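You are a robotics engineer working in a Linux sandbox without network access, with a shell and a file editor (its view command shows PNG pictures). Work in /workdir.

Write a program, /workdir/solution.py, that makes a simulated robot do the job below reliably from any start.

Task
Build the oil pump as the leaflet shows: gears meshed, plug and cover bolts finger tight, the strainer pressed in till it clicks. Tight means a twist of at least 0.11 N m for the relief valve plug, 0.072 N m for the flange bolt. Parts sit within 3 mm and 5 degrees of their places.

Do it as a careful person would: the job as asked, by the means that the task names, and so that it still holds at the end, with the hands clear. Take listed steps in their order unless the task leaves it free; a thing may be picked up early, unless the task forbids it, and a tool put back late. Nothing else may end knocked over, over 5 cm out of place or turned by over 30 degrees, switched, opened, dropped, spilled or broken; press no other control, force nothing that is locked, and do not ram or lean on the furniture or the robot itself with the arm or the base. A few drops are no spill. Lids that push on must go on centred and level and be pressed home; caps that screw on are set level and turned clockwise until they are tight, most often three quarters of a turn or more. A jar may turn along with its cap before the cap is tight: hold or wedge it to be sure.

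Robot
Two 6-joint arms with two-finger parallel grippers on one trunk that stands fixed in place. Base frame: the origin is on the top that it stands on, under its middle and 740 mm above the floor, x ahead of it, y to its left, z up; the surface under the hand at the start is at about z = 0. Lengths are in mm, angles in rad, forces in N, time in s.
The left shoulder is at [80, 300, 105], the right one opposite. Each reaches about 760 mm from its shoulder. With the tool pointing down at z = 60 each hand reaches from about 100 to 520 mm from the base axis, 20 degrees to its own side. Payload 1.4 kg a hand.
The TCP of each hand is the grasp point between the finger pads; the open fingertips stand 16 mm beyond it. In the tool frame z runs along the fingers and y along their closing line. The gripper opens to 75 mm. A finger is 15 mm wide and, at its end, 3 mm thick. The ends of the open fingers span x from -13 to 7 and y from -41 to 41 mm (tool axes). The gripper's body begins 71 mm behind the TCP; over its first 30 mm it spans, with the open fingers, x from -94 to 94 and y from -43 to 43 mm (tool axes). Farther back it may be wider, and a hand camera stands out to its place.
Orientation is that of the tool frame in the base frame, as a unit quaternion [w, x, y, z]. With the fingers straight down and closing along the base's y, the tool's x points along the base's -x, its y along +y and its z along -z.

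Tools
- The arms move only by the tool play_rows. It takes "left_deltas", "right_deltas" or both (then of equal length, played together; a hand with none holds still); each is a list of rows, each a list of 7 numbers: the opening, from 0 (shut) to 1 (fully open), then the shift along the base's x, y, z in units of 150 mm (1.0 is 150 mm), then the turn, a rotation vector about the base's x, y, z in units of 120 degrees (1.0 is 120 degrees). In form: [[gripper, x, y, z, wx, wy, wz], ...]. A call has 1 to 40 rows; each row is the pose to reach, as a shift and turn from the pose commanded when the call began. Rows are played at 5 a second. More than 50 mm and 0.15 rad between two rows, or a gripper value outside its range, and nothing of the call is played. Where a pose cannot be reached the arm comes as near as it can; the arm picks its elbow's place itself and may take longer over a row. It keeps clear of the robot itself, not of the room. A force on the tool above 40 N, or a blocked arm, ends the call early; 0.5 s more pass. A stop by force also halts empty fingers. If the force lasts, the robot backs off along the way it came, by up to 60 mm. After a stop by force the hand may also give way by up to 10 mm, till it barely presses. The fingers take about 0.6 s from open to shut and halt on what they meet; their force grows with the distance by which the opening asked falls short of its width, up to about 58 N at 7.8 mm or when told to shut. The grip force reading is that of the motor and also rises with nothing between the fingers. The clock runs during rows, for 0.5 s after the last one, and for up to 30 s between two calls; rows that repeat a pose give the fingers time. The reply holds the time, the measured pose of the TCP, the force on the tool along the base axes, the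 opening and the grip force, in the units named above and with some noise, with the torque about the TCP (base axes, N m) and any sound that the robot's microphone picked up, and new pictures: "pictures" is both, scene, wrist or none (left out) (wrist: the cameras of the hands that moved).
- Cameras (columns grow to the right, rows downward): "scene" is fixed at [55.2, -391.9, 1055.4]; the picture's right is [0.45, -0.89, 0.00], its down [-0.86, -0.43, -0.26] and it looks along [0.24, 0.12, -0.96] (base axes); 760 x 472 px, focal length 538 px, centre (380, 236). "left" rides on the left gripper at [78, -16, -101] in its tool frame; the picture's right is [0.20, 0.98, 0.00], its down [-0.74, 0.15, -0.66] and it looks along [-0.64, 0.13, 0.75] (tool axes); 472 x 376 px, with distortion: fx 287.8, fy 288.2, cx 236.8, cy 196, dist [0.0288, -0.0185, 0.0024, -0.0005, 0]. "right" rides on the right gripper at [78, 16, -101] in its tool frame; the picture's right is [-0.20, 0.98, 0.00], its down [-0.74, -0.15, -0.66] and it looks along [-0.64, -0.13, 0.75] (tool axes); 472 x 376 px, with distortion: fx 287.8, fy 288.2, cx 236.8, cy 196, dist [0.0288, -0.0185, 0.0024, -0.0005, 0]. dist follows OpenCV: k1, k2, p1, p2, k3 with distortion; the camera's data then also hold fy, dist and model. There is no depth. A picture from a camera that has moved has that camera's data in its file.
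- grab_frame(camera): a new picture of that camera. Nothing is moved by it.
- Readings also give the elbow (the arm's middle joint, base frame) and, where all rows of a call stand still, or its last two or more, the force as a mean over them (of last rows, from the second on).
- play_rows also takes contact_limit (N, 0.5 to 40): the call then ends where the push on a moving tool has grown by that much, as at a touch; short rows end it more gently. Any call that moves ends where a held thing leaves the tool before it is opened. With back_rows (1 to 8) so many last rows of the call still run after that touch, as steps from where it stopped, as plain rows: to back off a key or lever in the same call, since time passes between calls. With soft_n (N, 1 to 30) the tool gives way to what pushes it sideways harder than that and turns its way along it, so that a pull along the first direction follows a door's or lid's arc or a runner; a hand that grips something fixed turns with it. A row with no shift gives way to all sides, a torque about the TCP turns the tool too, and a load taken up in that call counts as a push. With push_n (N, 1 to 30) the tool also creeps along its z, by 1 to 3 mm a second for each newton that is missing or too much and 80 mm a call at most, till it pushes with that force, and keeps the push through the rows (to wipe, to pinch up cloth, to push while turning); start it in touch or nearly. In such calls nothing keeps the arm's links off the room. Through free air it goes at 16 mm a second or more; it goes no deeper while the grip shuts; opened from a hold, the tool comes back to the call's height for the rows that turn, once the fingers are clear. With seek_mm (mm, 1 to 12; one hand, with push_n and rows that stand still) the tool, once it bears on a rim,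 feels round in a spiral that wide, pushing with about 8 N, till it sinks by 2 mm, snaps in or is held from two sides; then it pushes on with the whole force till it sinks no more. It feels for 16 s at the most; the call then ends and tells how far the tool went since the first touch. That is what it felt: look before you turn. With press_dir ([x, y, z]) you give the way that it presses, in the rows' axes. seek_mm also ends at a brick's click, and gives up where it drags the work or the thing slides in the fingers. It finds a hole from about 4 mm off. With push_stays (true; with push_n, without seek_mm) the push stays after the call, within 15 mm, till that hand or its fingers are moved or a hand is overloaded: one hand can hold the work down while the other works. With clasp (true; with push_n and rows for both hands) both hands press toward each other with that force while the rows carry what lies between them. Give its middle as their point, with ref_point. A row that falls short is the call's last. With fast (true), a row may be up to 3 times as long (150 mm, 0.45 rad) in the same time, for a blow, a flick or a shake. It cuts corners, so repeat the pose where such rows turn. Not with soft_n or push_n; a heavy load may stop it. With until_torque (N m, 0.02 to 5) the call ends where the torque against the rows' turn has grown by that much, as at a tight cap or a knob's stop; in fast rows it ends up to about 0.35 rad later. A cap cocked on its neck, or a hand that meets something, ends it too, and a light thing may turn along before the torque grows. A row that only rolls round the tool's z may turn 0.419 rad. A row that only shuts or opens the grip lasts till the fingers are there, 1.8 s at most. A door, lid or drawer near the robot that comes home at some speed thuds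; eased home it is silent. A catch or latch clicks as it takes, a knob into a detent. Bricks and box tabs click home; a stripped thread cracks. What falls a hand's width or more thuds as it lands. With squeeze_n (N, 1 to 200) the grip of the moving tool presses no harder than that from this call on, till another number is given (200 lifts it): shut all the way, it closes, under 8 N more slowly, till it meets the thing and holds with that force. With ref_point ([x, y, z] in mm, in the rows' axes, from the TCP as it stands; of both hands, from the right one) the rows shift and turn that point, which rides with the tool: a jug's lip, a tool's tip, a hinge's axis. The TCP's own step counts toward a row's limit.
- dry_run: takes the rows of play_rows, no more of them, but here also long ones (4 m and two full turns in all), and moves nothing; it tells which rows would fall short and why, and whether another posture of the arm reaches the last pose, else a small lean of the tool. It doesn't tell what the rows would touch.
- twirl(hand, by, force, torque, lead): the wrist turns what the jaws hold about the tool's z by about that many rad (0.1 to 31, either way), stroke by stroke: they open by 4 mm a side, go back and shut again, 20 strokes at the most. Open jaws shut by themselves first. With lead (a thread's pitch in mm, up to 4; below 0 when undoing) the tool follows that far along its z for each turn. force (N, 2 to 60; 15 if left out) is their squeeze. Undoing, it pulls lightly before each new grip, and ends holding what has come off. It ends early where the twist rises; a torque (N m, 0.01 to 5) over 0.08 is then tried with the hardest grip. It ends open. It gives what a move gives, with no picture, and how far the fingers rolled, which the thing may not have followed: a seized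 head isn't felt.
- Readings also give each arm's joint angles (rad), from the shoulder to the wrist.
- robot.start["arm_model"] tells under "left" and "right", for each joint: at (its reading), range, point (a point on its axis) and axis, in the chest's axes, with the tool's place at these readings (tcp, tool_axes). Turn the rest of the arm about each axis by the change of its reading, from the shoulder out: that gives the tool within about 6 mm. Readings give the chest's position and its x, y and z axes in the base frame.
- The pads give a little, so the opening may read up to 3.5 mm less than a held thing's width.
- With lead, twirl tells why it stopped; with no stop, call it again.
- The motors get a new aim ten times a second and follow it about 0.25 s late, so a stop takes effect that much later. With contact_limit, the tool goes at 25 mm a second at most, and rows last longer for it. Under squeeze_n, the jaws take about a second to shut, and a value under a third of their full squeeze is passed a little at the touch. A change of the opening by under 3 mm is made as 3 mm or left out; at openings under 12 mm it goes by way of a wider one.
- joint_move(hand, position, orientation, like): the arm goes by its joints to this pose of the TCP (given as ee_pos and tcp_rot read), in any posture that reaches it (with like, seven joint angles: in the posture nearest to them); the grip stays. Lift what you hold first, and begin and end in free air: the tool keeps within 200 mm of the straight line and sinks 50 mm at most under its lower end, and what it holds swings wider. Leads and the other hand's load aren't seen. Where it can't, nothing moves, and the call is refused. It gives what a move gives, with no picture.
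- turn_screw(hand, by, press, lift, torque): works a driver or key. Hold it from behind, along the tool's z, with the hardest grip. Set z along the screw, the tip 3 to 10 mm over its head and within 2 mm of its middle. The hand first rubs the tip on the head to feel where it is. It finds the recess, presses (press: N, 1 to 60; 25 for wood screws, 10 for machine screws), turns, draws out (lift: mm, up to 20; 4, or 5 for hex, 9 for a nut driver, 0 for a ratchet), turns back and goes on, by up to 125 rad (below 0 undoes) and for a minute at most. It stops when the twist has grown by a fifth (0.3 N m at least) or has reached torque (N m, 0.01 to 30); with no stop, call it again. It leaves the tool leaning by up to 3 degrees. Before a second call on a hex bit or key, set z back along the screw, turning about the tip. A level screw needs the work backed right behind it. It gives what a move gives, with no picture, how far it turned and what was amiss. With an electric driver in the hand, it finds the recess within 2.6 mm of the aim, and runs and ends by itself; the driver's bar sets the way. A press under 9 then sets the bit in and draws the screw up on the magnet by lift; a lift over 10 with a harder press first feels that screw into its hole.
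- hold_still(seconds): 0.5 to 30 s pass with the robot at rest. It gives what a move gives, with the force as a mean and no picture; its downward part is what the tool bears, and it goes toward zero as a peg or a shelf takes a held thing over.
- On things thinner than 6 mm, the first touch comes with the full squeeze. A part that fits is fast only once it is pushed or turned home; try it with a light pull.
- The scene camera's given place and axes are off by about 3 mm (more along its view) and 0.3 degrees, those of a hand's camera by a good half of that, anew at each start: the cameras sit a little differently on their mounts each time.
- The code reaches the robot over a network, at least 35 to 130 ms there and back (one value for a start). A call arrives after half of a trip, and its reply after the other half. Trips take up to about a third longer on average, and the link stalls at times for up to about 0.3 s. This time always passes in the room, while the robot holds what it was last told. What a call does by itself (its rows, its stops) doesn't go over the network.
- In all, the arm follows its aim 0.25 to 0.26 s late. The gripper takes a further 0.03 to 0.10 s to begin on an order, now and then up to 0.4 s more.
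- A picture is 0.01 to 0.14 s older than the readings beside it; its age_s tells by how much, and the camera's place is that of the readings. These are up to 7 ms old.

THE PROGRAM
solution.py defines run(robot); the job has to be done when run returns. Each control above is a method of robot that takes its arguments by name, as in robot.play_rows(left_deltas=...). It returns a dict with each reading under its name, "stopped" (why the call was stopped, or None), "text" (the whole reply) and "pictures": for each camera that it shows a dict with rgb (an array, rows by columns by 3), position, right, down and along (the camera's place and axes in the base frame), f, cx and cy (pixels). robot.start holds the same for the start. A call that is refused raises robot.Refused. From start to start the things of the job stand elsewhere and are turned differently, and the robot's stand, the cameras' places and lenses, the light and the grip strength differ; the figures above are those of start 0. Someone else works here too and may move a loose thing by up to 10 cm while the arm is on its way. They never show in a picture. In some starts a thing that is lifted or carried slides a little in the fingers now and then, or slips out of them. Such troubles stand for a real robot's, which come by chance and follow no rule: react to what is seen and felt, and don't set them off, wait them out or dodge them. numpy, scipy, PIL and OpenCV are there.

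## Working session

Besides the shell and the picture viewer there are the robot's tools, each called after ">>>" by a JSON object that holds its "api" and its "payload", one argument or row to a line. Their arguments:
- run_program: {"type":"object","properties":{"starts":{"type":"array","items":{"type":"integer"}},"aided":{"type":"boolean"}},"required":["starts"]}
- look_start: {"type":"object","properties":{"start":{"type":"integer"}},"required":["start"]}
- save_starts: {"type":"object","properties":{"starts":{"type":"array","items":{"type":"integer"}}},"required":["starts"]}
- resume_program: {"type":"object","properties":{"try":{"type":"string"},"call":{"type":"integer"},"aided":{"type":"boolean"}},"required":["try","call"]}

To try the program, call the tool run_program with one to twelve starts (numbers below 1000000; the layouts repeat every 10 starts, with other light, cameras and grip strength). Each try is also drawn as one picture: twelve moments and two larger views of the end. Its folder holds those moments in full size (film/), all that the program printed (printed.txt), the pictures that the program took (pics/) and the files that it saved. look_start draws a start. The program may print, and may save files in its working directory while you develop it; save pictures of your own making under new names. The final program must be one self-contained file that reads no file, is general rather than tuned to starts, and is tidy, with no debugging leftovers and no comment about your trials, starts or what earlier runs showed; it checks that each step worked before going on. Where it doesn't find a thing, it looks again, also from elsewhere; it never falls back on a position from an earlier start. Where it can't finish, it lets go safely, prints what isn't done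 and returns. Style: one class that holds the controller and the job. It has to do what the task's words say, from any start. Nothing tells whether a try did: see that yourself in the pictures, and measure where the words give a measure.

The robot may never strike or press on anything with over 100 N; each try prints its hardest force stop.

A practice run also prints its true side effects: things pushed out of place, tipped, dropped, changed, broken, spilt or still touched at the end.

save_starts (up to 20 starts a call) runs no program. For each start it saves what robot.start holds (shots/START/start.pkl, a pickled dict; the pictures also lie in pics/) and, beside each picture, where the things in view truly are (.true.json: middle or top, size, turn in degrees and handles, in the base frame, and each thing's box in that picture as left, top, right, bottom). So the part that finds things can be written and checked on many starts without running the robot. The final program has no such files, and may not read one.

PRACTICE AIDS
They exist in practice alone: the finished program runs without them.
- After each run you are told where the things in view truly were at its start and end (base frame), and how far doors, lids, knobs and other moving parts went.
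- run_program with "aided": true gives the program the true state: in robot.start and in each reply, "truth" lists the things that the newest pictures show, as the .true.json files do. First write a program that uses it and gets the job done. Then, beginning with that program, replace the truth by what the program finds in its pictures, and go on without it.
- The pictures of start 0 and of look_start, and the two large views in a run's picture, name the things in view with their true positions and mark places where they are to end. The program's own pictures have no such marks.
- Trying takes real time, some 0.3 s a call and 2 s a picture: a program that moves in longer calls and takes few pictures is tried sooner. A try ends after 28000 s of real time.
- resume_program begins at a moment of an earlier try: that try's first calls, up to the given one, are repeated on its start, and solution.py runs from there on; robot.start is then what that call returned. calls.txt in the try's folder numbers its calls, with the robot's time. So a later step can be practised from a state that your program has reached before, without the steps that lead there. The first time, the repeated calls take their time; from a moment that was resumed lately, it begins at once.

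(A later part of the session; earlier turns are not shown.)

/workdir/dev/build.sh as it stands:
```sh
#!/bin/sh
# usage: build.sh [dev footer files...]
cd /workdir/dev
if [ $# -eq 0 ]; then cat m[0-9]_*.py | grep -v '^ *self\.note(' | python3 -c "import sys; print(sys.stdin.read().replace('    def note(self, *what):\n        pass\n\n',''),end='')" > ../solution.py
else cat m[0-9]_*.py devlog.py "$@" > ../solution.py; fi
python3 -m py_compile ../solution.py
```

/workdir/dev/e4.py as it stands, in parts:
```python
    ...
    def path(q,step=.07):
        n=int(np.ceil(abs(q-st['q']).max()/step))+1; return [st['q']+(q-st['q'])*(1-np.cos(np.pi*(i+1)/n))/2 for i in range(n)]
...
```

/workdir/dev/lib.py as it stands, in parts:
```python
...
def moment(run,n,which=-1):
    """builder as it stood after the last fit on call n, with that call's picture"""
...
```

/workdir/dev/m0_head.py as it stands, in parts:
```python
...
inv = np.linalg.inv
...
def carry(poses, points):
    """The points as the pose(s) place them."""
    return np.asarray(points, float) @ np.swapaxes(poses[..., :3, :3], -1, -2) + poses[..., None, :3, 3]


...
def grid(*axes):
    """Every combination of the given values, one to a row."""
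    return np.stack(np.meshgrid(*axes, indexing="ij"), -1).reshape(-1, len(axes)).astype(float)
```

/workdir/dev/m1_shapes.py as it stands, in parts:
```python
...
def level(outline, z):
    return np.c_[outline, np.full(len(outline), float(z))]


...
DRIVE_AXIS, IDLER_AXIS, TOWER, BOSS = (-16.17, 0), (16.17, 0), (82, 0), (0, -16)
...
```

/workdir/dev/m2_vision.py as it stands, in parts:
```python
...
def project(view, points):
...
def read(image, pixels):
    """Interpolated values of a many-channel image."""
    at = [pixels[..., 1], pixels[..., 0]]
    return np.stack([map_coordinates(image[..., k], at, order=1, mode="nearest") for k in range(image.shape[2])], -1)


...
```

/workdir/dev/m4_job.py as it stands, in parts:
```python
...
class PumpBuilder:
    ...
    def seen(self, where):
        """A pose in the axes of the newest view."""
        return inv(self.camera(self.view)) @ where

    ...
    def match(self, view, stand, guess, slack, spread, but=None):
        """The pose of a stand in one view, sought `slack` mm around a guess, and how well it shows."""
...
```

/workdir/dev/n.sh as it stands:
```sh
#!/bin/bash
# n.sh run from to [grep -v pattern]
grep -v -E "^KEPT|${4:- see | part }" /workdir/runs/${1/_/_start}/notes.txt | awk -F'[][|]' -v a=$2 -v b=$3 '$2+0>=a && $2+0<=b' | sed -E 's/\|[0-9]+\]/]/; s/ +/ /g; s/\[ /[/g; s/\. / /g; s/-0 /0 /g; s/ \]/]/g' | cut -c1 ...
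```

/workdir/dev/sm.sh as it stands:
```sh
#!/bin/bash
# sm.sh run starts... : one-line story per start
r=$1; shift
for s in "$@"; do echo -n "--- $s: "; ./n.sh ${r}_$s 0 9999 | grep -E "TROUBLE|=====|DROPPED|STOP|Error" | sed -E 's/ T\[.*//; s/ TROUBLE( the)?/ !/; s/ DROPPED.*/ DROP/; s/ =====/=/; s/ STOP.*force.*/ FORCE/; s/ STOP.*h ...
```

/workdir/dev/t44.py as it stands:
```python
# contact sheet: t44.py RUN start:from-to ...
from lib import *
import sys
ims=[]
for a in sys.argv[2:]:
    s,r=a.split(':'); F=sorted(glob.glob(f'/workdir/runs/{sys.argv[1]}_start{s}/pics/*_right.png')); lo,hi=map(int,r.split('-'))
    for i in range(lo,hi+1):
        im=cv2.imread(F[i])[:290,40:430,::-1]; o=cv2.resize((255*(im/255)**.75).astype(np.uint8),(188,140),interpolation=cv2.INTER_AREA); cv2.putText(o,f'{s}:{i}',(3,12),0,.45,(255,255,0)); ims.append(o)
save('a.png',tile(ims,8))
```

View /workdir/v/a.png

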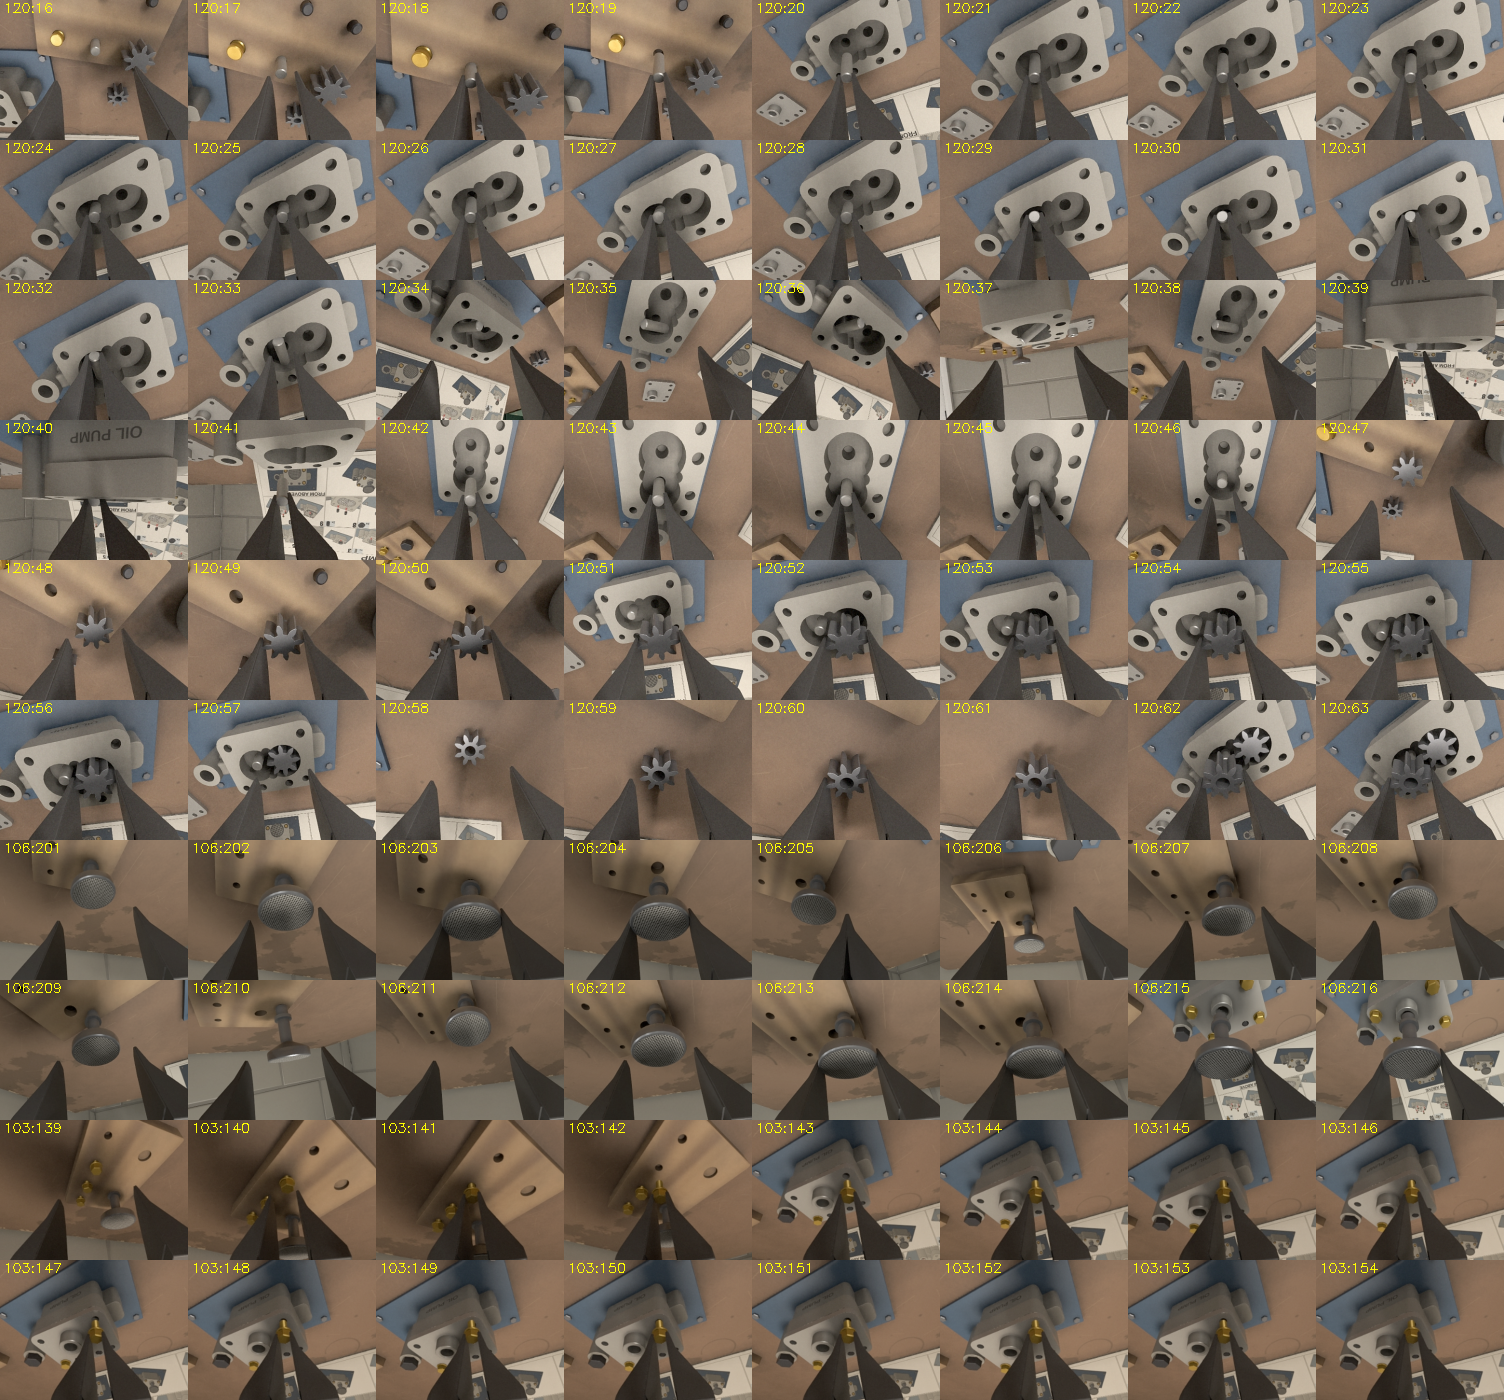

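```bash
cd /workdir/dev; python3 t44.py 030 104:16-55 109:32-51 112:32-51
```

```text
(no output)
```

View /workdir/v/a.png

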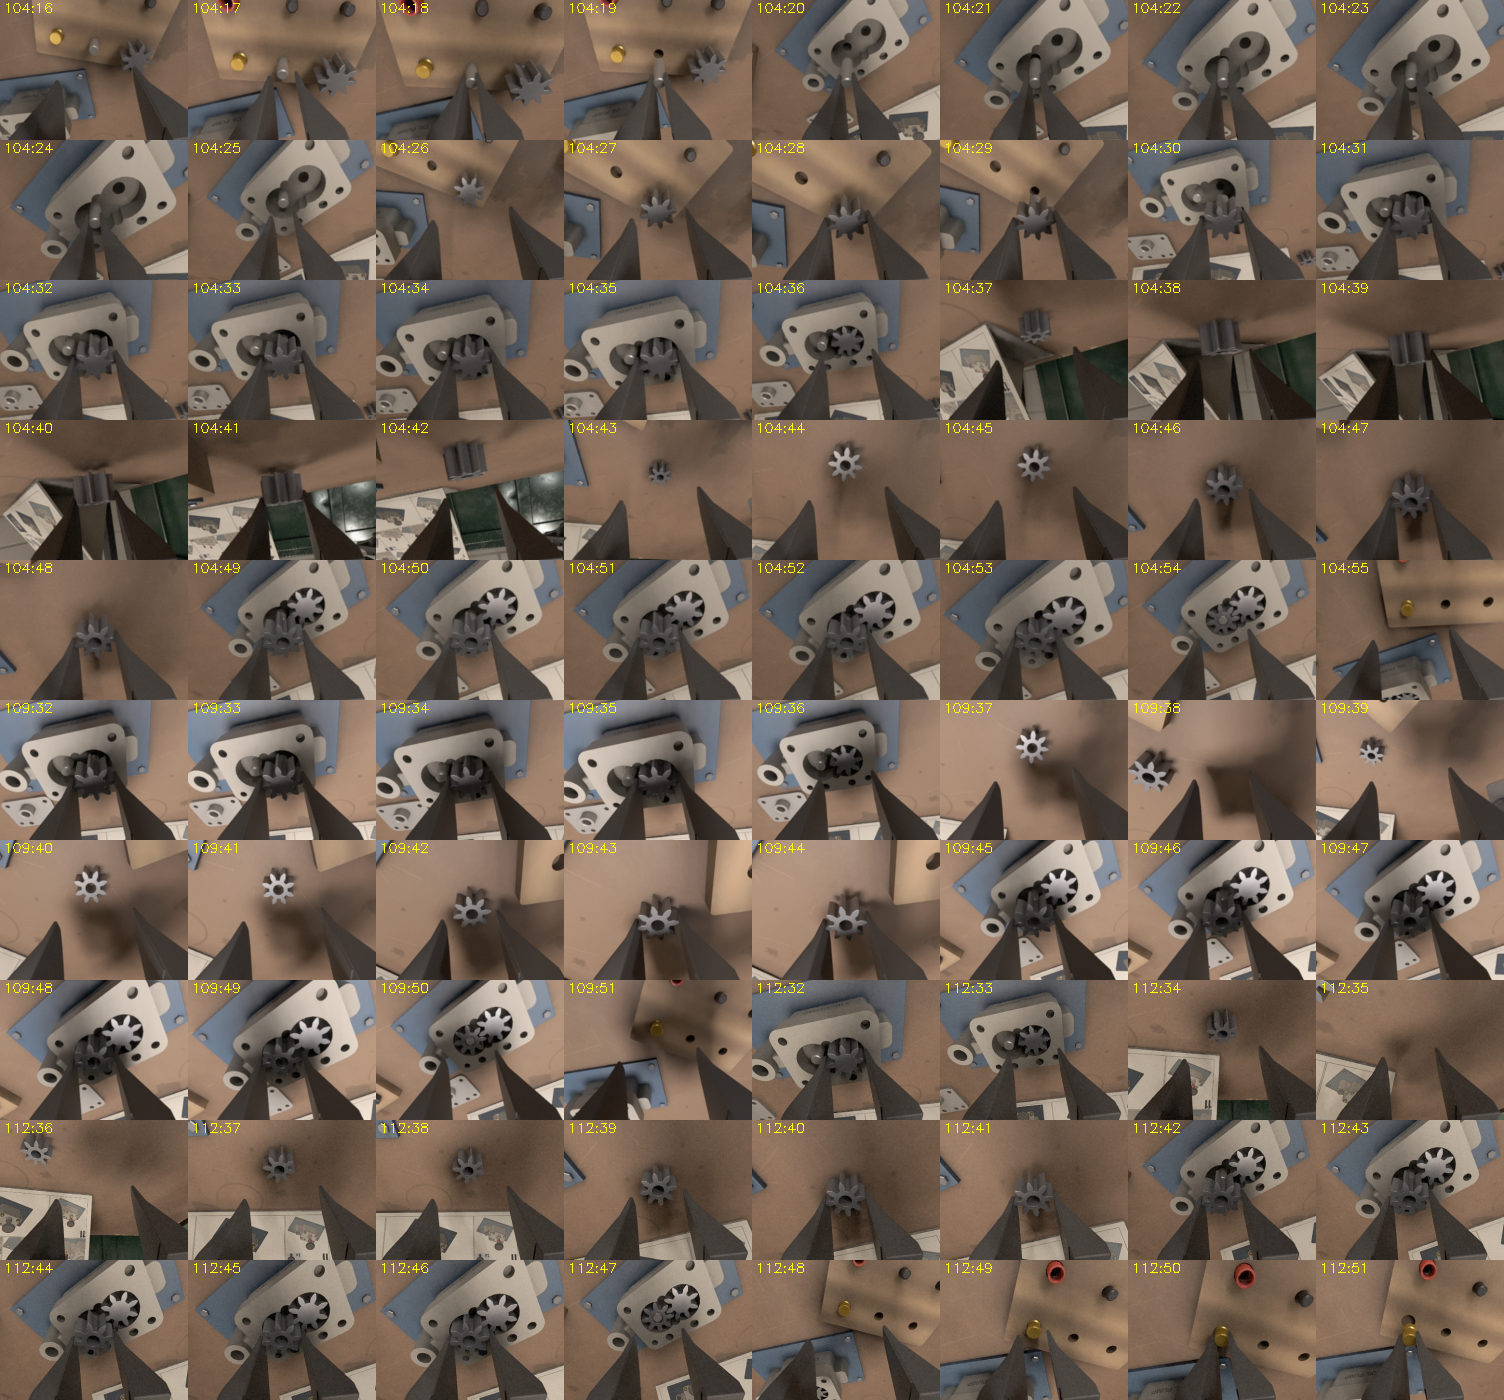

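```bash
cd /workdir/dev; cat x19.py; ./build.sh x19.py
```

```text
def run(robot):
    L=Logged(robot); j=Dev(L); guarded(L, j.build)
```

>>> {"api": "run_program", "payload": {
  "starts": [120,103,121,122,123,124,125,126,127,128,129,130],
  "aided": true
}}

```text
start 120: the program ran to its end; ended at 1732 s after 518 calls; force stops 0; side effects: none; picture: runs/031_start120/film.png
truly, at the start (base frame, mm): idler spindle middle [186.0, -94.0, 30.0], turned -53.0 degrees; drive gear middle [153.0, -50.0, 33.0], turned -53.0 degrees; idler gear middle [225.0, 8.0, 13.0], turned -65.0 degrees; relief plunger middle [216.0, -134.0, 25.0], turned -53.0 degrees; relief spring middle [170.0, -169.0, 25.0], turned -53.0 degrees; pump cover middle [601.0, -254.0, 13.0], turned -34.0 degrees; relief valve plug middle [411.0, -375.0, 27.0], turned -14.0 degrees; oil strainer middle [493.0, -398.0, 44.0], turned -14.0 degrees; flange bolt middle [387.0, -428.0, 25.0], turned -14.0 degrees; flange bolt middle [426.0, -438.0, 25.0], turned 3.0 degrees; flange bolt middle [465.0, -448.0, 25.0], turned 20.0 degrees; flange bolt middle [504.0, -457.0, 25.0], turned 37.0 degrees; bolt block middle [453.0, -411.0, 11.0], turned -14.0 degrees; pump leaflet middle [492.0, 84.0, 133.0], turned -46.0 degrees; wide parts block middle [161.0, -107.0, 11.0], turned -53.0 degrees
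truly, at the end (base frame, mm): pump cover middle [364.0, -152.0, 85.0], turned -45.0 degrees; dowel middle [399.0, -143.0, 70.0], turned -86.0 degrees; relief valve plug middle [422.0, -210.0, 74.0], turned -40.0 degrees; oil strainer middle [353.0, -164.0, 119.0], turned 26.0 degrees; flange bolt middle [412.0, -161.0, 77.0], turned 33.0 degrees; flange bolt middle [316.0, -144.0, 77.0], turned 39.0 degrees; flange bolt middle [373.0, -200.0, 77.0], turned 169.0 degrees; flange bolt middle [356.0, -104.0, 77.0], turned 38.0 degrees; bolt block middle [456.0, -412.0, 11.0], turned -13.0 degrees; wide parts block middle [161.0, -106.0, 11.0], turned -53.0 degrees; pump leaflet middle [492.0, 84.0, 133.0], turned -46.0 degrees
END 1731.8

start 103: the program ran to its end; ended at 1811 s after 538 calls; force stops 0; side effects: none; picture: runs/031_start103/film.png
truly, at the start (base frame, mm): idler spindle middle [186.0, -115.0, 30.0], turned -61.0 degrees; drive gear middle [160.0, -66.0, 33.0], turned -61.0 degrees; idler gear middle [308.0, 31.0, 13.0], turned -21.0 degrees; relief plunger middle [211.0, -158.0, 25.0], turned -61.0 degrees; relief spring middle [160.0, -186.0, 25.0], turned -61.0 degrees; pump cover middle [562.0, -174.0, 13.0], turned -56.0 degrees; dowel middle [109.0, -95.0, 24.0], turned -61.0 degrees; dowel middle [133.0, -138.0, 24.0], turned -61.0 degrees; relief valve plug middle [550.0, -327.0, 27.0], turned -40.0 degrees; oil strainer middle [614.0, -383.0, 44.0], turned -40.0 degrees; flange bolt middle [506.0, -365.0, 25.0], turned -40.0 degrees; flange bolt middle [537.0, -391.0, 25.0], turned -23.0 degrees; flange bolt middle [567.0, -416.0, 25.0], turned -6.0 degrees; flange bolt middle [598.0, -442.0, 25.0],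 turned 11.0 degrees; pump leaflet middle [561.0, 79.0, 133.0], turned -44.0 degrees; wide parts block middle [160.0, -124.0, 11.0], turned -61.0 degrees
truly, at the end (base frame, mm): pump cover middle [364.0, -152.0, 85.0], turned -46.0 degrees; dowel middle [399.0, -143.0, 70.0], turned -34.0 degrees; relief valve plug middle [422.0, -210.0, 74.0], turned -40.0 degrees; oil strainer middle [353.0, -163.0, 119.0], turned -3.0 degrees; flange bolt middle [412.0, -161.0, 77.0], turned -23.0 degrees; flange bolt middle [373.0, -200.0, 77.0], turned -60.0 degrees; wide parts block middle [160.0, -123.0, 11.0], turned -61.0 degrees; bolt block middle [577.0, -379.0, 11.0], turned -38.0 degrees
END 1811.4

start 121: the program ran to its end; ended at 1790 s after 530 calls; force stops 0; side effects: none; picture: runs/031_start121/film.png
truly, at the start (base frame, mm): idler spindle middle [192.0, -140.0, 30.0], turned -70.0 degrees; drive gear middle [173.0, -88.0, 33.0], turned -70.0 degrees; idler gear middle [254.0, 32.0, 13.0], turned -20.0 degrees; relief plunger middle [209.0, -187.0, 25.0], turned -70.0 degrees; relief spring middle [155.0, -207.0, 25.0], turned -70.0 degrees; pump cover middle [553.0, -171.0, 13.0], turned -40.0 degrees; dowel middle [118.0, -108.0, 24.0], turned -70.0 degrees; dowel middle [136.0, -155.0, 24.0], turned -70.0 degrees; relief valve plug middle [515.0, -346.0, 27.0], turned -39.0 degrees; oil strainer middle [579.0, -402.0, 44.0], turned -39.0 degrees; flange bolt middle [471.0, -385.0, 25.0], turned -39.0 degrees; flange bolt middle [502.0, -410.0, 25.0], turned -22.0 degrees; flange bolt middle [533.0, -435.0, 25.0], turned -5.0 degrees; flange bolt middle [564.0, -460.0, 25.0], turned 12.0 degrees; pump leaflet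 middle [600.0, 26.0, 133.0], turned -42.0 degrees; wide parts block middle [164.0, -145.0, 11.0], turned -70.0 degrees
truly, at the end (base frame, mm): pump cover middle [365.0, -152.0, 85.0], turned -45.0 degrees; dowel middle [399.0, -143.0, 70.0], turned -139.0 degrees; relief valve plug middle [422.0, -210.0, 74.0], turned -40.0 degrees; oil strainer middle [354.0, -163.0, 119.0], turned 0.0 degrees; flange bolt middle [412.0, -161.0, 77.0], turned -99.0 degrees; flange bolt middle [316.0, -144.0, 77.0], turned -19.0 degrees; flange bolt middle [373.0, -200.0, 77.0], turned -110.0 degrees; flange bolt middle [356.0, -104.0, 77.0], turned -31.0 degrees; wide parts block middle [165.0, -143.0, 11.0], turned -70.0 degrees; bolt block middle [542.0, -398.0, 11.0], turned -38.0 degrees
END 1789.8

start 122: the program ran to its end; ended at 1858 s after 551 calls; force stops 0; side effects: none; picture: runs/031_start122/film.png
truly, at the start (base frame, mm): idler spindle middle [203.0, -118.0, 30.0], turned -75.0 degrees; drive gear middle [189.0, -65.0, 33.0], turned -75.0 degrees; idler gear middle [276.0, 128.0, 13.0], turned -54.0 degrees; relief plunger middle [216.0, -166.0, 25.0], turned -75.0 degrees; relief spring middle [160.0, -181.0, 25.0], turned -75.0 degrees; pump cover middle [642.0, -222.0, 13.0], turned -42.0 degrees; dowel middle [133.0, -80.0, 24.0], turned -75.0 degrees; dowel middle [146.0, -128.0, 24.0], turned -75.0 degrees; relief valve plug middle [440.0, -353.0, 27.0], turned -29.0 degrees; oil strainer middle [513.0, -397.0, 44.0], turned -29.0 degrees; flange bolt middle [403.0, -399.0, 25.0], turned -29.0 degrees; flange bolt middle [438.0, -419.0, 25.0], turned -12.0 degrees; flange bolt middle [473.0, -438.0, 25.0], turned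 5.0 degrees; flange bolt middle [508.0, -457.0, 25.0], turned 22.0 degrees; bolt block middle [472.0, -399.0, 11.0], turned -29.0 degrees; pump leaflet middle [532.0, 93.0, 133.0], turned -47.0 degrees
truly, at the end (base frame, mm): idler gear middle [376.0, -164.0, 59.0], turned -111.0 degrees; pump cover middle [364.0, -152.0, 85.0], turned -45.0 degrees; dowel middle [399.0, -143.0, 70.0], turned -123.0 degrees; relief valve plug middle [422.0, -210.0, 74.0], turned -40.0 degrees; oil strainer middle [353.0, -163.0, 119.0], turned 7.0 degrees; flange bolt middle [412.0, -161.0, 77.0], turned -100.0 degrees; flange bolt middle [316.0, -144.0, 77.0], turned 33.0 degrees; flange bolt middle [373.0, -200.0, 77.0], turned 79.0 degrees; flange bolt middle [356.0, -104.0, 77.0], turned -173.0 degrees; bolt block middle [474.0, -401.0, 11.0], turned -28.0 degrees; wide parts block middle [175.0, -119.0, 11.0], turned -75.0 degrees; pump leaflet middle [532.0, 93.0, 133.0], turned -47.0 degrees
END 1857.6

start 123: the program ran to its end; ended at 1767 s after 537 calls; force stops 0; side effects: none; picture: runs/031_start123/film.png
truly, at the start (base frame, mm): idler spindle middle [186.0, -115.0, 30.0], turned -61.0 degrees; drive gear middle [160.0, -66.0, 33.0], turned -61.0 degrees; idler gear middle [308.0, 31.0, 13.0], turned -21.0 degrees; relief plunger middle [211.0, -158.0, 25.0], turned -61.0 degrees; relief spring middle [160.0, -186.0, 25.0], turned -61.0 degrees; pump cover middle [562.0, -174.0, 13.0], turned -56.0 degrees; dowel middle [109.0, -95.0, 24.0], turned -61.0 degrees; dowel middle [133.0, -138.0, 24.0], turned -61.0 degrees; relief valve plug middle [550.0, -327.0, 27.0], turned -40.0 degrees; oil strainer middle [614.0,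 -383.0, 44.0], turned -40.0 degrees; flange bolt middle [506.0, -365.0, 25.0], turned -40.0 degrees; flange bolt middle [537.0, -391.0, 25.0], turned -23.0 degrees; flange bolt middle [567.0, -416.0, 25.0], turned -6.0 degrees; flange bolt middle [598.0, -442.0, 25.0], turned 11.0 degrees; pump leaflet middle [561.0, 79.0, 133.0], turned -44.0 degrees; wide parts block middle [160.0, -124.0, 11.0], turned -61.0 degrees
truly, at the end (base frame, mm): pump cover middle [364.0, -152.0, 85.0], turned -45.0 degrees; dowel middle [399.0, -143.0, 70.0], turned -32.0 degrees; relief valve plug middle [422.0, -210.0, 74.0], turned -40.0 degrees; oil strainer middle [353.0, -163.0, 119.0], turned -3.0 degrees; flange bolt middle [412.0, -161.0, 77.0], turned -110.0 degrees; flange bolt middle [316.0, -144.0, 77.0], turned -25.0 degrees; flange bolt middle [373.0, -200.0, 77.0], turned -40.0 degrees; flange bolt middle [356.0, -104.0, 77.0], turned -41.0 degrees; wide parts block middle [161.0, -123.0, 11.0], turned -61.0 degrees; bolt block middle [578.0, -378.0, 11.0], turned -38.0 degrees
END 1766.6

start 124: the program ran to its end; ended at 1026 s after 237 calls; force stops 0; side effects: none; picture: runs/031_start124/film.png
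truly, at the start (base frame, mm): idler spindle middle [199.0, -149.0, 30.0], turned -64.0 degrees; drive gear middle [175.0, -100.0, 33.0], turned -64.0 degrees; idler gear middle [404.0, 150.0, 13.0], turned -44.0 degrees; relief plunger middle [221.0, -194.0, 25.0], turned -64.0 degrees; relief spring middle [168.0, -219.0, 25.0], turned -64.0 degrees; pump cover middle [588.0, -193.0, 13.0], turned -51.0 degrees; relief valve plug middle [421.0, -359.0, 27.0], turned -27.0 degrees; oil strainer middle [495.0, -399.0, 44.0], turned -27.0 degrees; flange bolt middle [386.0, -406.0, 25.0], turned -27.0 degrees; flange bolt middle [422.0, -424.0, 25.0], turned -10.0 degrees; flange bolt middle [457.0, -442.0, 25.0], turned 7.0 degrees; flange bolt middle [493.0, -460.0, 25.0], turned 24.0 degrees; bolt block middle [454.0, -403.0, 11.0], turned -27.0 degrees; wide parts block middle [172.0, -157.0, 11.0], turned -64.0 degrees; pump leaflet middle [623.0, 4.0, 133.0], turned -46.0 degrees
truly, at the end (base frame, mm): idler spindle middle [376.0, -164.0, 50.0], turned -92.0 degrees; drive gear middle [353.0, -141.0, 45.0], turned -94.0 degrees; idler gear middle [376.0, -164.0, 59.0], turned -15.0 degrees; pump cover middle [588.0, -193.0, 13.0], turned -51.0 degrees; relief valve plug middle [421.0, -359.0, 27.0], turned -27.0 degrees; oil strainer middle [495.0, -399.0, 44.0], turned -27.0 degrees; flange bolt middle [386.0, -406.0, 25.0], turned -27.0 degrees; flange bolt middle [422.0, -424.0, 25.0], turned -10.0 degrees; flange bolt middle [457.0, -442.0, 25.0], turned 7.0 degrees; flange bolt middle [493.0, -460.0, 25.0], turned 24.0 degrees; bolt block middle [454.0, -403.0, 11.0], turned -27.0 degrees; wide parts block middle [172.0, -156.0, 11.0], turned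 -64.0 degrees
Gave up: the plunger is not to be found. Not done: plunger, spring, plug, dowel, dowel, cover, bolt, bolt, bolt, bolt, strainer.
END 1026.0

start 125: the program ran to its end; ended at 1713 s after 507 calls; force stops 0; side effects: none; picture: runs/031_start125/film.png
truly, at the start (base frame, mm): idler spindle middle [172.0, -107.0, 30.0], turned -68.0 degrees; drive gear middle [152.0, -56.0, 33.0], turned -68.0 degrees; idler gear middle [248.0, 62.0, 13.0], turned -37.0 degrees; relief plunger middle [191.0, -153.0, 25.0], turned -68.0 degrees; relief spring middle [137.0, -175.0, 25.0], turned -68.0 degrees; pump cover middle [558.0, -288.0, 13.0], turned -15.0 degrees; dowel middle [98.0, -77.0, 24.0], turned -68.0 degrees; dowel middle [117.0, -124.0, 24.0], turned -68.0 degrees; relief valve plug middle [473.0, -403.0, 27.0], turned -41.0 degrees; oil strainer middle [535.0, -461.0, 44.0], turned -41.0 degrees; flange bolt middle [427.0, -441.0, 25.0], turned -41.0 degrees; flange bolt middle [457.0, -467.0, 25.0], turned -24.0 degrees; flange bolt middle [488.0, -493.0, 25.0], turned -7.0 degrees; flange bolt middle [518.0, -519.0, 25.0], turned 10.0 degrees; pump leaflet middle [585.0, 35.0, 133.0], turned -44.0 degrees; bolt block middle [494.0, -455.0, 11.0], turned -41.0 degrees
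truly, at the end (base frame, mm): pump cover middle [364.0, -152.0, 85.0], turned -45.0 degrees; dowel middle [399.0, -143.0, 70.0], turned -43.0 degrees; relief valve plug middle [422.0, -210.0, 74.0], turned -40.0 degrees; oil strainer middle [353.0, -164.0, 119.0], turned 15.0 degrees; flange bolt middle [412.0, -161.0, 77.0], turned -27.0 degrees; flange bolt middle [316.0, -144.0, 77.0], turned -21.0 degrees; flange bolt middle [373.0, -200.0, 77.0], turned -113.0 degrees; flange bolt middle [356.0, -104.0, 77.0], turned 38.0 degrees; bolt block middle [498.0, -457.0, 11.0], turned -40.0 degrees; wide parts block middle [145.0, -112.0, 11.0], turned -68.0 degrees
END 1712.6

start 126: the program ran to its end; ended at 1741 s after 519 calls; force stops 0; side effects: none; picture: runs/031_start126/film.png
truly, at the start (base frame, mm): idler spindle middle [179.0, -110.0, 30.0], turned -40.0 degrees; drive gear middle [137.0, -74.0, 33.0], turned -40.0 degrees; idler gear middle [265.0, 89.0, 13.0], turned -16.0 degrees; relief plunger middle [217.0, -142.0, 25.0], turned -40.0 degrees; relief spring middle [180.0, -186.0, 25.0], turned -40.0 degrees; pump cover middle [589.0, -203.0, 13.0], turned -43.0 degrees; dowel middle [99.0, -119.0, 24.0], turned -40.0 degrees; dowel middle [138.0, -151.0, 24.0], turned -40.0 degrees; relief valve plug middle [448.0, -329.0, 27.0], turned -38.0 degrees; oil strainer middle [513.0, -385.0, 44.0], turned -38.0 degrees; flange bolt middle [404.0, -369.0, 25.0], turned -38.0 degrees; flange bolt middle [436.0, -393.0, 25.0], turned -21.0 degrees; flange bolt middle [467.0, -418.0, 25.0], turned -4.0 degrees; flange bolt middle [498.0, -443.0, 25.0], turned 13.0 degrees; bolt block middle [472.0, -380.0, 11.0],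 turned -38.0 degrees; pump leaflet middle [547.0, 95.0, 133.0], turned -44.0 degrees
truly, at the end (base frame, mm): idler gear middle [375.0, -164.0, 59.0], turned -69.0 degrees; pump cover middle [364.0, -152.0, 85.0], turned -45.0 degrees; dowel middle [399.0, -143.0, 70.0], turned -47.0 degrees; relief valve plug middle [422.0, -210.0, 74.0], turned -40.0 degrees; oil strainer middle [353.0, -163.0, 119.0], turned -6.0 degrees; flange bolt middle [412.0, -161.0, 77.0], turned -40.0 degrees; flange bolt middle [316.0, -144.0, 77.0], turned -39.0 degrees; flange bolt middle [373.0, -200.0, 77.0], turned 20.0 degrees; bolt block middle [473.0, -381.0, 11.0], turned -38.0 degrees; wide parts block middle [157.0, -128.0, 11.0], turned -41.0 degrees
END 1741.2

start 127: the program ran to its end; ended at 1759 s after 521 calls; force stops 0; side effects: none; picture: runs/031_start127/film.png
truly, at the start (base frame, mm): idler spindle middle [185.0, 42.0, 30.0], turned -46.0 degrees; drive gear middle [147.0, 82.0, 33.0], turned -46.0 degrees; idler gear middle [327.0, 22.0, 13.0], turned -53.0 degrees; relief plunger middle [220.0, 6.0, 25.0], turned -46.0 degrees; relief spring middle [178.0, -34.0, 25.0], turned -46.0 degrees; pump cover middle [633.0, -158.0, 13.0], turned -59.0 degrees; dowel middle [105.0, 42.0, 24.0], turned -46.0 degrees; dowel middle [140.0, 6.0, 24.0], turned -46.0 degrees; relief valve plug middle [439.0, -348.0, 27.0], turned -37.0 degrees; oil strainer middle [504.0, -401.0, 44.0], turned -37.0 degrees; flange bolt middle [395.0, -388.0, 25.0], turned -37.0 degrees; flange bolt middle [427.0, -412.0, 25.0], turned -20.0 degrees; flange bolt middle [459.0, -436.0, 25.0], turned -3.0 degrees; flange bolt middle [491.0, -460.0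, 25.0], turned 14.0 degrees; bolt block middle [463.0, -398.0, 11.0], turned -37.0 degrees; pump leaflet middle [498.0, 132.0, 133.0], turned -39.0 degrees
truly, at the end (base frame, mm): pump cover middle [365.0, -152.0, 85.0], turned -45.0 degrees; dowel middle [399.0, -143.0, 70.0], turned -89.0 degrees; relief valve plug middle [422.0, -210.0, 74.0], turned -40.0 degrees; oil strainer middle [353.0, -163.0, 119.0], turned -8.0 degrees; flange bolt middle [412.0, -161.0, 77.0], turned -39.0 degrees; flange bolt middle [316.0, -144.0, 77.0], turned -23.0 degrees; flange bolt middle [373.0, -200.0, 77.0], turned 35.0 degrees; flange bolt middle [356.0, -104.0, 77.0], turned -32.0 degrees; bolt block middle [464.0, -399.0, 11.0], turned -37.0 degrees; wide parts block middle [163.0, 28.0, 11.0], turned -47.0 degrees; pump leaflet middle [498.0, 132.0, 133.0], turned -39.0 degrees
END 1759.5

start 128: the program ran to its end; ended at 1747 s after 524 calls; force stops 0; side effects: none; picture: runs/031_start128/film.png
truly, at the start (base frame, mm): idler spindle middle [187.0, 5.0, 30.0], turned -44.0 degrees; drive gear middle [147.0, 43.0, 33.0], turned -44.0 degrees; idler gear middle [317.0, -21.0, 13.0], turned -41.0 degrees; relief plunger middle [223.0, -30.0, 25.0], turned -44.0 degrees; relief spring middle [183.0, -72.0, 25.0], turned -44.0 degrees; pump cover middle [645.0, -192.0, 13.0], turned -45.0 degrees; dowel middle [107.0, 1.0, 24.0], turned -44.0 degrees; dowel middle [143.0, -34.0, 24.0], turned -44.0 degrees; relief valve plug middle [512.0, -361.0, 27.0], turned -31.0 degrees; oil strainer middle [583.0, -408.0, 44.0], turned -31.0 degrees; flange bolt middle [473.0, -406.0, 25.0], turned -31.0 degrees; flange bolt middle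 [507.0, -426.0, 25.0], turned -14.0 degrees; flange bolt middle [541.0, -447.0, 25.0], turned 3.0 degrees; flange bolt middle [575.0, -468.0, 25.0], turned 20.0 degrees; pump leaflet middle [528.0, 118.0, 133.0], turned -42.0 degrees; bolt block middle [541.0, -409.0, 11.0], turned -31.0 degrees
truly, at the end (base frame, mm): pump cover middle [364.0, -152.0, 85.0], turned -45.0 degrees; dowel middle [399.0, -143.0, 70.0], turned -34.0 degrees; relief valve plug middle [422.0, -210.0, 74.0], turned -40.0 degrees; oil strainer middle [353.0, -163.0, 119.0], turned 9.0 degrees; flange bolt middle [412.0, -161.0, 77.0], turned -23.0 degrees; flange bolt middle [316.0, -144.0, 77.0], turned 34.0 degrees; flange bolt middle [373.0, -200.0, 77.0], turned -42.0 degrees; flange bolt middle [356.0, -104.0, 77.0], turned 36.0 degrees; bolt block middle [545.0, -410.0, 11.0], turned -31.0 degrees; wide parts block middle [165.0, -11.0, 11.0], turned -44.0 degrees; pump leaflet middle [528.0, 118.0, 133.0], turned -42.0 degrees
END 1746.6

start 129: the program ran to its end; ended at 1747 s after 519 calls; force stops 0; side effects: none; picture: runs/031_start129/film.png
truly, at the start (base frame, mm): idler spindle middle [188.0, -116.0, 30.0], turned -77.0 degrees; drive gear middle [176.0, -62.0, 33.0], turned -77.0 degrees; idler gear middle [191.0, 45.0, 13.0], turned -35.0 degrees; relief plunger middle [200.0, -164.0, 25.0], turned -77.0 degrees; relief spring middle [143.0, -177.0, 25.0], turned -77.0 degrees; pump cover middle [549.0, -169.0, 13.0], turned -46.0 degrees; dowel middle [119.0, -75.0, 24.0], turned -77.0 degrees; dowel middle [131.0, -124.0, 24.0], turned -77.0 degrees; relief valve plug middle [568.0, -336.0, 27.0], turned -42.0 degrees;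 oil strainer middle [629.0, -395.0, 44.0], turned -42.0 degrees; flange bolt middle [522.0, -372.0, 25.0], turned -42.0 degrees; flange bolt middle [552.0, -399.0, 25.0], turned -25.0 degrees; flange bolt middle [581.0, -426.0, 25.0], turned -8.0 degrees; flange bolt middle [611.0, -453.0, 25.0], turned 9.0 degrees; pump leaflet middle [553.0, 93.0, 133.0], turned -46.0 degrees; wide parts block middle [160.0, -117.0, 11.0], turned -77.0 degrees
truly, at the end (base frame, mm): pump cover middle [364.0, -152.0, 85.0], turned -45.0 degrees; dowel middle [399.0, -143.0, 70.0], turned -146.0 degrees; relief valve plug middle [422.0, -210.0, 74.0], turned -40.0 degrees; oil strainer middle [353.0, -164.0, 119.0], turned -4.0 degrees; flange bolt middle [412.0, -161.0, 77.0], turned -43.0 degrees; flange bolt middle [316.0, -144.0, 77.0], turned -22.0 degrees; flange bolt middle [373.0, -200.0, 77.0], turned 19.0 degrees; flange bolt middle [356.0, -104.0, 77.0], turned 35.0 degrees; wide parts block middle [160.0, -116.0, 11.0], turned -77.0 degrees; bolt block middle [593.0, -389.0, 11.0], turned -41.0 degrees
END 1747.4

start 130: the program ran to its end; ended at 1739 s after 517 calls; force stops 0; side effects: none; picture: runs/031_start130/film.png
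truly, at the start (base frame, mm): idler spindle middle [186.0, -94.0, 30.0], turned -53.0 degrees; drive gear middle [153.0, -50.0, 33.0], turned -53.0 degrees; idler gear middle [225.0, 8.0, 13.0], turned -65.0 degrees; relief plunger middle [216.0, -134.0, 25.0], turned -53.0 degrees; relief spring middle [170.0, -169.0, 25.0], turned -53.0 degrees; pump cover middle [601.0, -254.0, 13.0], turned -34.0 degrees; dowel middle [107.0, -85.0, 24.0], turned -53.0 degrees; dowel middle [137.0, -125.0, 24.0], turned -53.0 degrees; relief valve plug middle [411.0, -375.0, 27.0], turned -14.0 degrees; oil strainer middle [493.0, -398.0, 44.0], turned -14.0 degrees; flange bolt middle [387.0, -428.0, 25.0], turned -14.0 degrees; flange bolt middle [426.0, -438.0, 25.0], turned 3.0 degrees; flange bolt middle [465.0, -448.0, 25.0], turned 20.0 degrees; flange bolt middle [504.0, -457.0, 25.0], turned 37.0 degrees; bolt block middle [453.0, -411.0, 11.0], turned -14.0 degrees; pump leaflet middle [492.0, 84.0, 133.0], turned -46.0 degrees
truly, at the end (base frame, mm): pump cover middle [364.0, -152.0, 85.0], turned -45.0 degrees; dowel middle [399.0, -143.0, 70.0], turned -79.0 degrees; relief valve plug middle [422.0, -210.0, 74.0], turned -40.0 degrees; oil strainer middle [353.0, -163.0, 119.0], turned 27.0 degrees; flange bolt middle [412.0, -161.0, 77.0], turned 13.0 degrees; flange bolt middle [316.0, -144.0, 77.0], turned 42.0 degrees; flange bolt middle [373.0, -200.0, 77.0], turned 169.0 degrees; flange bolt middle [356.0, -104.0, 77.0], turned 51.0 degrees; bolt block middle [455.0, -412.0, 11.0], turned -13.0 degrees; wide parts block middle [161.0, -106.0, 11.0], turned -54.0 degrees; pump leaflet middle [492.0, 84.0, 133.0], turned -46.0 degrees
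END 1739.1
```

```bash
cd /workdir/dev; ./sm.sh 031 120 103 121 122 123 124 125 126 127 128 129 130 | sed -E 's/; [0-9]+= [a-z ]+(\(\+[0-9]\))?//g'; ./n.sh 031_124 60 240 | cut -c1-120 | grep -v "spied" | head -70
```

```text
--- 120: ; 147 STOP stopped in row 8 (right hand): the to; 265 STOP stopped in row 7 (right hand): the to; 338 STOP stopped in row 7 (right hand): the to; 416 STOP stopped in row 4 (right hand): the to; 492 STOP stopped in row 8 (right hand): the to
--- 103: ; 160 STOP stopped in row 9 (right hand): the to; 277 STOP stopped in row 7 (right hand): the to; 352 STOP stopped in row 8 (right hand): the to; 432 STOP stopped in row 11 (right hand): the t; 510 STOP stopped in row 7 (right hand): the to
--- 121: ; 36 SLIP; 159 STOP stopped in row 8 (right hand): the to; 279 STOP stopped in row 16 (right hand): the t; 354 STOP stopped in row 8 (right hand): the to; 427 STOP stopped in row 17 (right hand): the t; 500 STOP stopped in row 17 (right hand): the t
--- 122: ; 153 STOP stopped in row 9 (right hand): the to; 194 SLIP(+1); 297 STOP stopped in row 16 (right hand): the t; 373 STOP stopped in row 8 (right hand): the to; 448 STOP stopped in row 8 (right hand): the to; 526 STOP stopped in row 5 (right hand): the to
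--- 123: ; 150 STOP stopped in row 9 (right hand): the to; 264 STOP stopped in row 17 (right hand): the t; 342 STOP stopped in row 8 (right hand): the to; 417 STOP stopped in row 8 (right hand): the to; 505 STOP stopped in row 18 (right hand): the t
--- 124: ; 104 ! plunger is not to be found(+5)
--- 125: ; 148 STOP stopped in row 8 (right hand): the to; 261 STOP stopped in row 7 (right hand): the to; 333 STOP stopped in row 8 (right hand): the to; 406 STOP stopped in row 18 (right hand): the t; 479 STOP stopped in row 8 (right hand): the to
--- 126: ; 153 STOP stopped in row 8 (right hand): the to; 271 STOP stopped in row 9 (right hand): the to; 345 STOP stopped in row 9 (right hand): the to; 420 STOP stopped in row 17 (right hand): the t; 493 STOP stopped in row 8 (right hand): the to
--- 127: ; 149 STOP stopped in row 9 (right hand): the to; 269 STOP stopped in row 9 (right hand): the to; 341 STOP stopped in row 8 (right hand): the to; 419 STOP stopped in row 7 (right hand): the to; 493 STOP stopped in row 16 (right hand): the t
--- 128: ; 151 STOP stopped in row 9 (right hand): the to; 267 STOP stopped in row 7 (right hand): the to; 340 STOP stopped in row 8 (right hand): the to; 418 STOP stopped in row 8 (right hand): the to; 495 STOP stopped in row 8 (right hand): the to
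--- 129: ; 147 STOP stopped in row 8 (right hand): the to; 263 STOP stopped in row 9 (right hand): the to; 338 STOP stopped in row 8 (right hand): the to; 411 STOP stopped in row 8 (right hand): the to; 490 STOP stopped in row 8 (right hand): the to
--- 130: ; 149 STOP stopped in row 9 (right hand): the to; 267 STOP stopped in row 10 (right hand): the t; 341 STOP stopped in row 8 (right hand): the to; 416 STOP stopped in row 5 (right hand): the to; 491 STOP stopped in row 7 (right hand): the to
[60] sunk 6 [1.7 -0.1 -3.9 0.3 -0.2 -0.3] [-1.2, -0.9, -3.0] T[375, -164] z[68, 95] y-20 t1
[61] sunk 12.00 [1.7 -0.7 -11 0.4 -0.3 -0.3] [5.4, 1.6, 0.9] T[375, -164] z[61, 88] y-20 t1
[63] seated 0.87 [-0.1 -0.2 -0.3 0 -0.1 7.4] T[376, -164] z[46, 72] y-15 t0
[63] seated 0.87 [-0.1 -0.2 -0.3 0 -0.1 7.4] T[376, -164] z[46, 72] y-15 t0
[63] ===== plunger
[64] grip plunger 0.00 0 6 1.48 0.22 False
[70] shut 14.10 51.00 [-0.9 0.3 -1.6 0 -0.3 -0.1] T[220, -193] z[14, 36] y-64 t1
[74] hover [-0.3 -0.7 2.1 -0.3 0.7 0.4] T[422, -210] z[75, 97] y-106 t1
[75] sunk 6 [0.8 0.2 -5 0.2 -0.2 0] [-3.6, 0.2, -2.3] T[423, -210] z[68, 90] y-106 t1
[76] sunk 10.00 [-0.3 -0.2 -11.2 0 0.1 -0.2] [8.4, 1.3, 0.8] T[422, -210] z[62, 84] y-106 t0
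[78] proud False T[422, -210] z[15, 37] y-106 t0
[79] bore 0.12
[79] TROUBLE the plunger is lost
[82] proud False T[422, -210] z[15, 37] y-106 t0
[83] bore 0.12
[86] pinned 0.29 [58.7 -14.1 57.7 60] T[422, -210] z[15, 37] y-106 t0
[104] TROUBLE the plunger is not to be found
[107] proud False T[422, -210] z[15, 37] y-106 t0
[108] bore 0.10
[111] pinned 0.25 [58.8 1.3 58.7 42.9] T[422, -210] z[15, 37] y-106 t0
[126] closer 0.86 [481.7 -461.1 19.3 -0.8 0] T[422, -210] z[15, 37] y-106 t0
[129] pinned 0.47 [62.2 -32.8 21.2 36.3] T[422, -210] z[15, 37] y-106 t0
[133] TROUBLE the plunger is not to be found
[136] proud False T[422, -210] z[15, 37] y-106 t0
[137] bore 0.12
[140] pinned 0.25 [66.3 -22 71.4 33.1] T[422, -210] z[15, 37] y-106 t0
[155] closer 0.00 False T[422, -210] z[15, 37] y-106 t0
[159] TROUBLE the plunger is not to be found
[162] proud False T[422, -210] z[15, 37] y-106 t0
[163] bore 0.12
[166] pinned 0.25 [58.4 -14.2 57.7 60.7] T[422, -210] z[15, 37] y-106 t0
[184] TROUBLE the plunger is not to be found
[187] proud False T[422, -210] z[15, 37] y-106 t0
[188] bore 0.12
[191] pinned 0.25 [60.8 11.7 65 108.6] T[422, -210] z[15, 37] y-106 t0
[209] TROUBLE the plunger is not to be found
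[212] proud False T[422, -210] z[15, 37] y-106 t0
[213] bore 0.15
[216] pinned 0.29 [67.1 -20.9 69.9 28.8] T[422, -210] z[15, 37] y-106 t0
[234] TROUBLE the plunger is not to be found
```

```bash
cd /workdir/runs; for d in 02[6-9]_* 031_*; do grep -H " bore " $d/notes.txt | awk '{printf "%s ",$NF}'; echo -n "| "; done; echo; cd ../dev; cat > t45.py <<'E'
from lib import *
import re
E=[]
for d in sorted(glob.glob('/workdir/runs/02[3-9]_start*')+glob.glob('/workdir/runs/031_start*')):
    if not os.path.exists(d+'/notes.txt'): continue
    kind=None; L=open(d+'/notes.txt').read().split('\n')
    for i,l in enumerate(L):
        if '=====' in l: kind=l.split('===== ')[1].strip()
        m=re.match(r'\[(\d+)\|\d+\] bore (\S+)',l)
        if m:
            prev=[x for x in L[:i] if ' proud ' in x or ' seated ' in x][-1:]
            run=d.split('/')[-1]; n=int(m.group(1))
            try: j=moment(run,n)
            except Exception as e: print(run,n,e); continue
            v=j.view; b=j.seen(j.stands['pump']); g=grid(np.arange(-18,18.1,.5),np.arange(-18,18.1,.5))
            o={z:(read(v['colours'],project(v,carry(b,level(g+TOWER,z)))).reshape(73,73,-1),read(v['rgb'].astype(np.float32),project(v,carry(b,level(g+TOWER,z)))).reshape(73,73,-1)) for z in (72,62,37)}
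            E.append(dict(run=run,n=n,kind=kind,share=m.group(2),prev=prev[0].split('T[')[-1] if prev else '',o=o,white=v['white'],cam=inv(b)[:3,3]))
pickle.dump(E,open('/tmp/bores.pkl','wb')); print(len(E))
E
python3 t45.py; grep -n "BRASS =\|RED =\|BRASS,\s*RED\|GREY, " m*.py | head -3; grep -n -A22 "^def develop" m2_vision.py
```

```text
0.50 | 0.42 0.31 | 0.19 0.31 | 0.46 | 0.25 0.40 | 0.50 0.31 | 0.69 0.29 | 0.44 0.38 | 0.27 0.40 | 0.21 | 0.31 0.38 | 0.33 0.29 | | 0.98 0.27 | | | | 0.62 0.27 | | 0.50 0.00 0.35 | 0.40 0.00 0.38 | 0.71 0.27 | 0.65 0.23 | 0.58 0.35 | 0.40 0.35 | 0.65 0.25 | 0.65 0.35 | 0.58 0.35 | 0.29 0.40 | 0.42 0.33 | 0.44 0.38 | 0.35 0.38 | 0.25 0.31 | | 0.77 0.38 | 0.31 0.35 | 0.00 0.25 0.29 | 0.40 0.38 | | 0.33 0.35 | | 0.46 0.00 0.29 | | 0.46 0.35 | 0.52 0.38 | 0.65 0.29 | 0.35 0.40 | 0.46 0.33 | 0.12 0.12 0.10 0.12 0.12 0.12 0.15 | 0.54 0.33 | 0.48 0.38 | 0.35 0.33 | 0.27 0.29 | 0.52 0.33 | 0.31 0.27 | 
m1_shapes.py:5:GREY, BENCH, WOOD = (-0.04, 0.02), (0.14, -0.13), (0.18, -0.32)
m1_shapes.py:6:BLUE, BRASS, RED = (-0.34, 0.27), (0.22, -0.85), (0.9, 0.0)
m1_shapes.py:116:               rim(np.concatenate(teeth), low, 2.4), paint(GREY, disc(9, corners=8), high)]
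4:def develop(picture, white=None):
5-    """A picture with its lens, its colours and a field of its edges' directions."""
6-    rgb = cv2.GaussianBlur(picture["rgb"].astype(np.float32), (0, 0), 0.7)
7-    logs = np.log(cv2.GaussianBlur(rgb, (0, 0), 0.7) + 1)
8-    colours = logs[..., [0, 2]] - logs[..., [1, 1]]
9-    if white is None:
10-        white = np.median(colours[225:265, 365:400], axis=(0, 1))
11-    return {"rgb": rgb, "colours": colours - white, "white": white, "field": edge_field(rgb), "blurred": {},
12-            "focal": np.array([picture["f"], picture.get("fy", picture["f"])]),
13-            "centre": np.array([picture["cx"], picture["cy"]]), "dist": picture.get("dist", np.zeros(5))}
14-
15-
16-def contrast(step, around):
17-    """Size of a step in red, green and blue against the light around it, a change of hue counting more."""
18-    step = step / (around + 12)
19-    grey = step.mean(-1, keepdims=True)
20-    return grey + 2.2 * (step - grey)
21-
22-
23-def edge_field(rgb):
24-    """Twice the direction of the edge normals as a vector, of length near 1 at clear edges."""
25-    gx, gy = (contrast(cv2.Sobel(rgb, cv2.CV_32F, a, 1 - a) / 8, rgb) for a in (1, 0))
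26-    field = np.dstack([(gx * gx - gy * gy).sum(-1), 2 * (gx * gy).sum(-1)])Traceback (most recent call last):
  File "/workdir/dev/t45.py", line 8, in <module>
    if '=====' in l: kind=l.split('===== ')[1].strip()
                          ~~~~~~~~~~~~~~~~~^^^
IndexError: list index out of range
```

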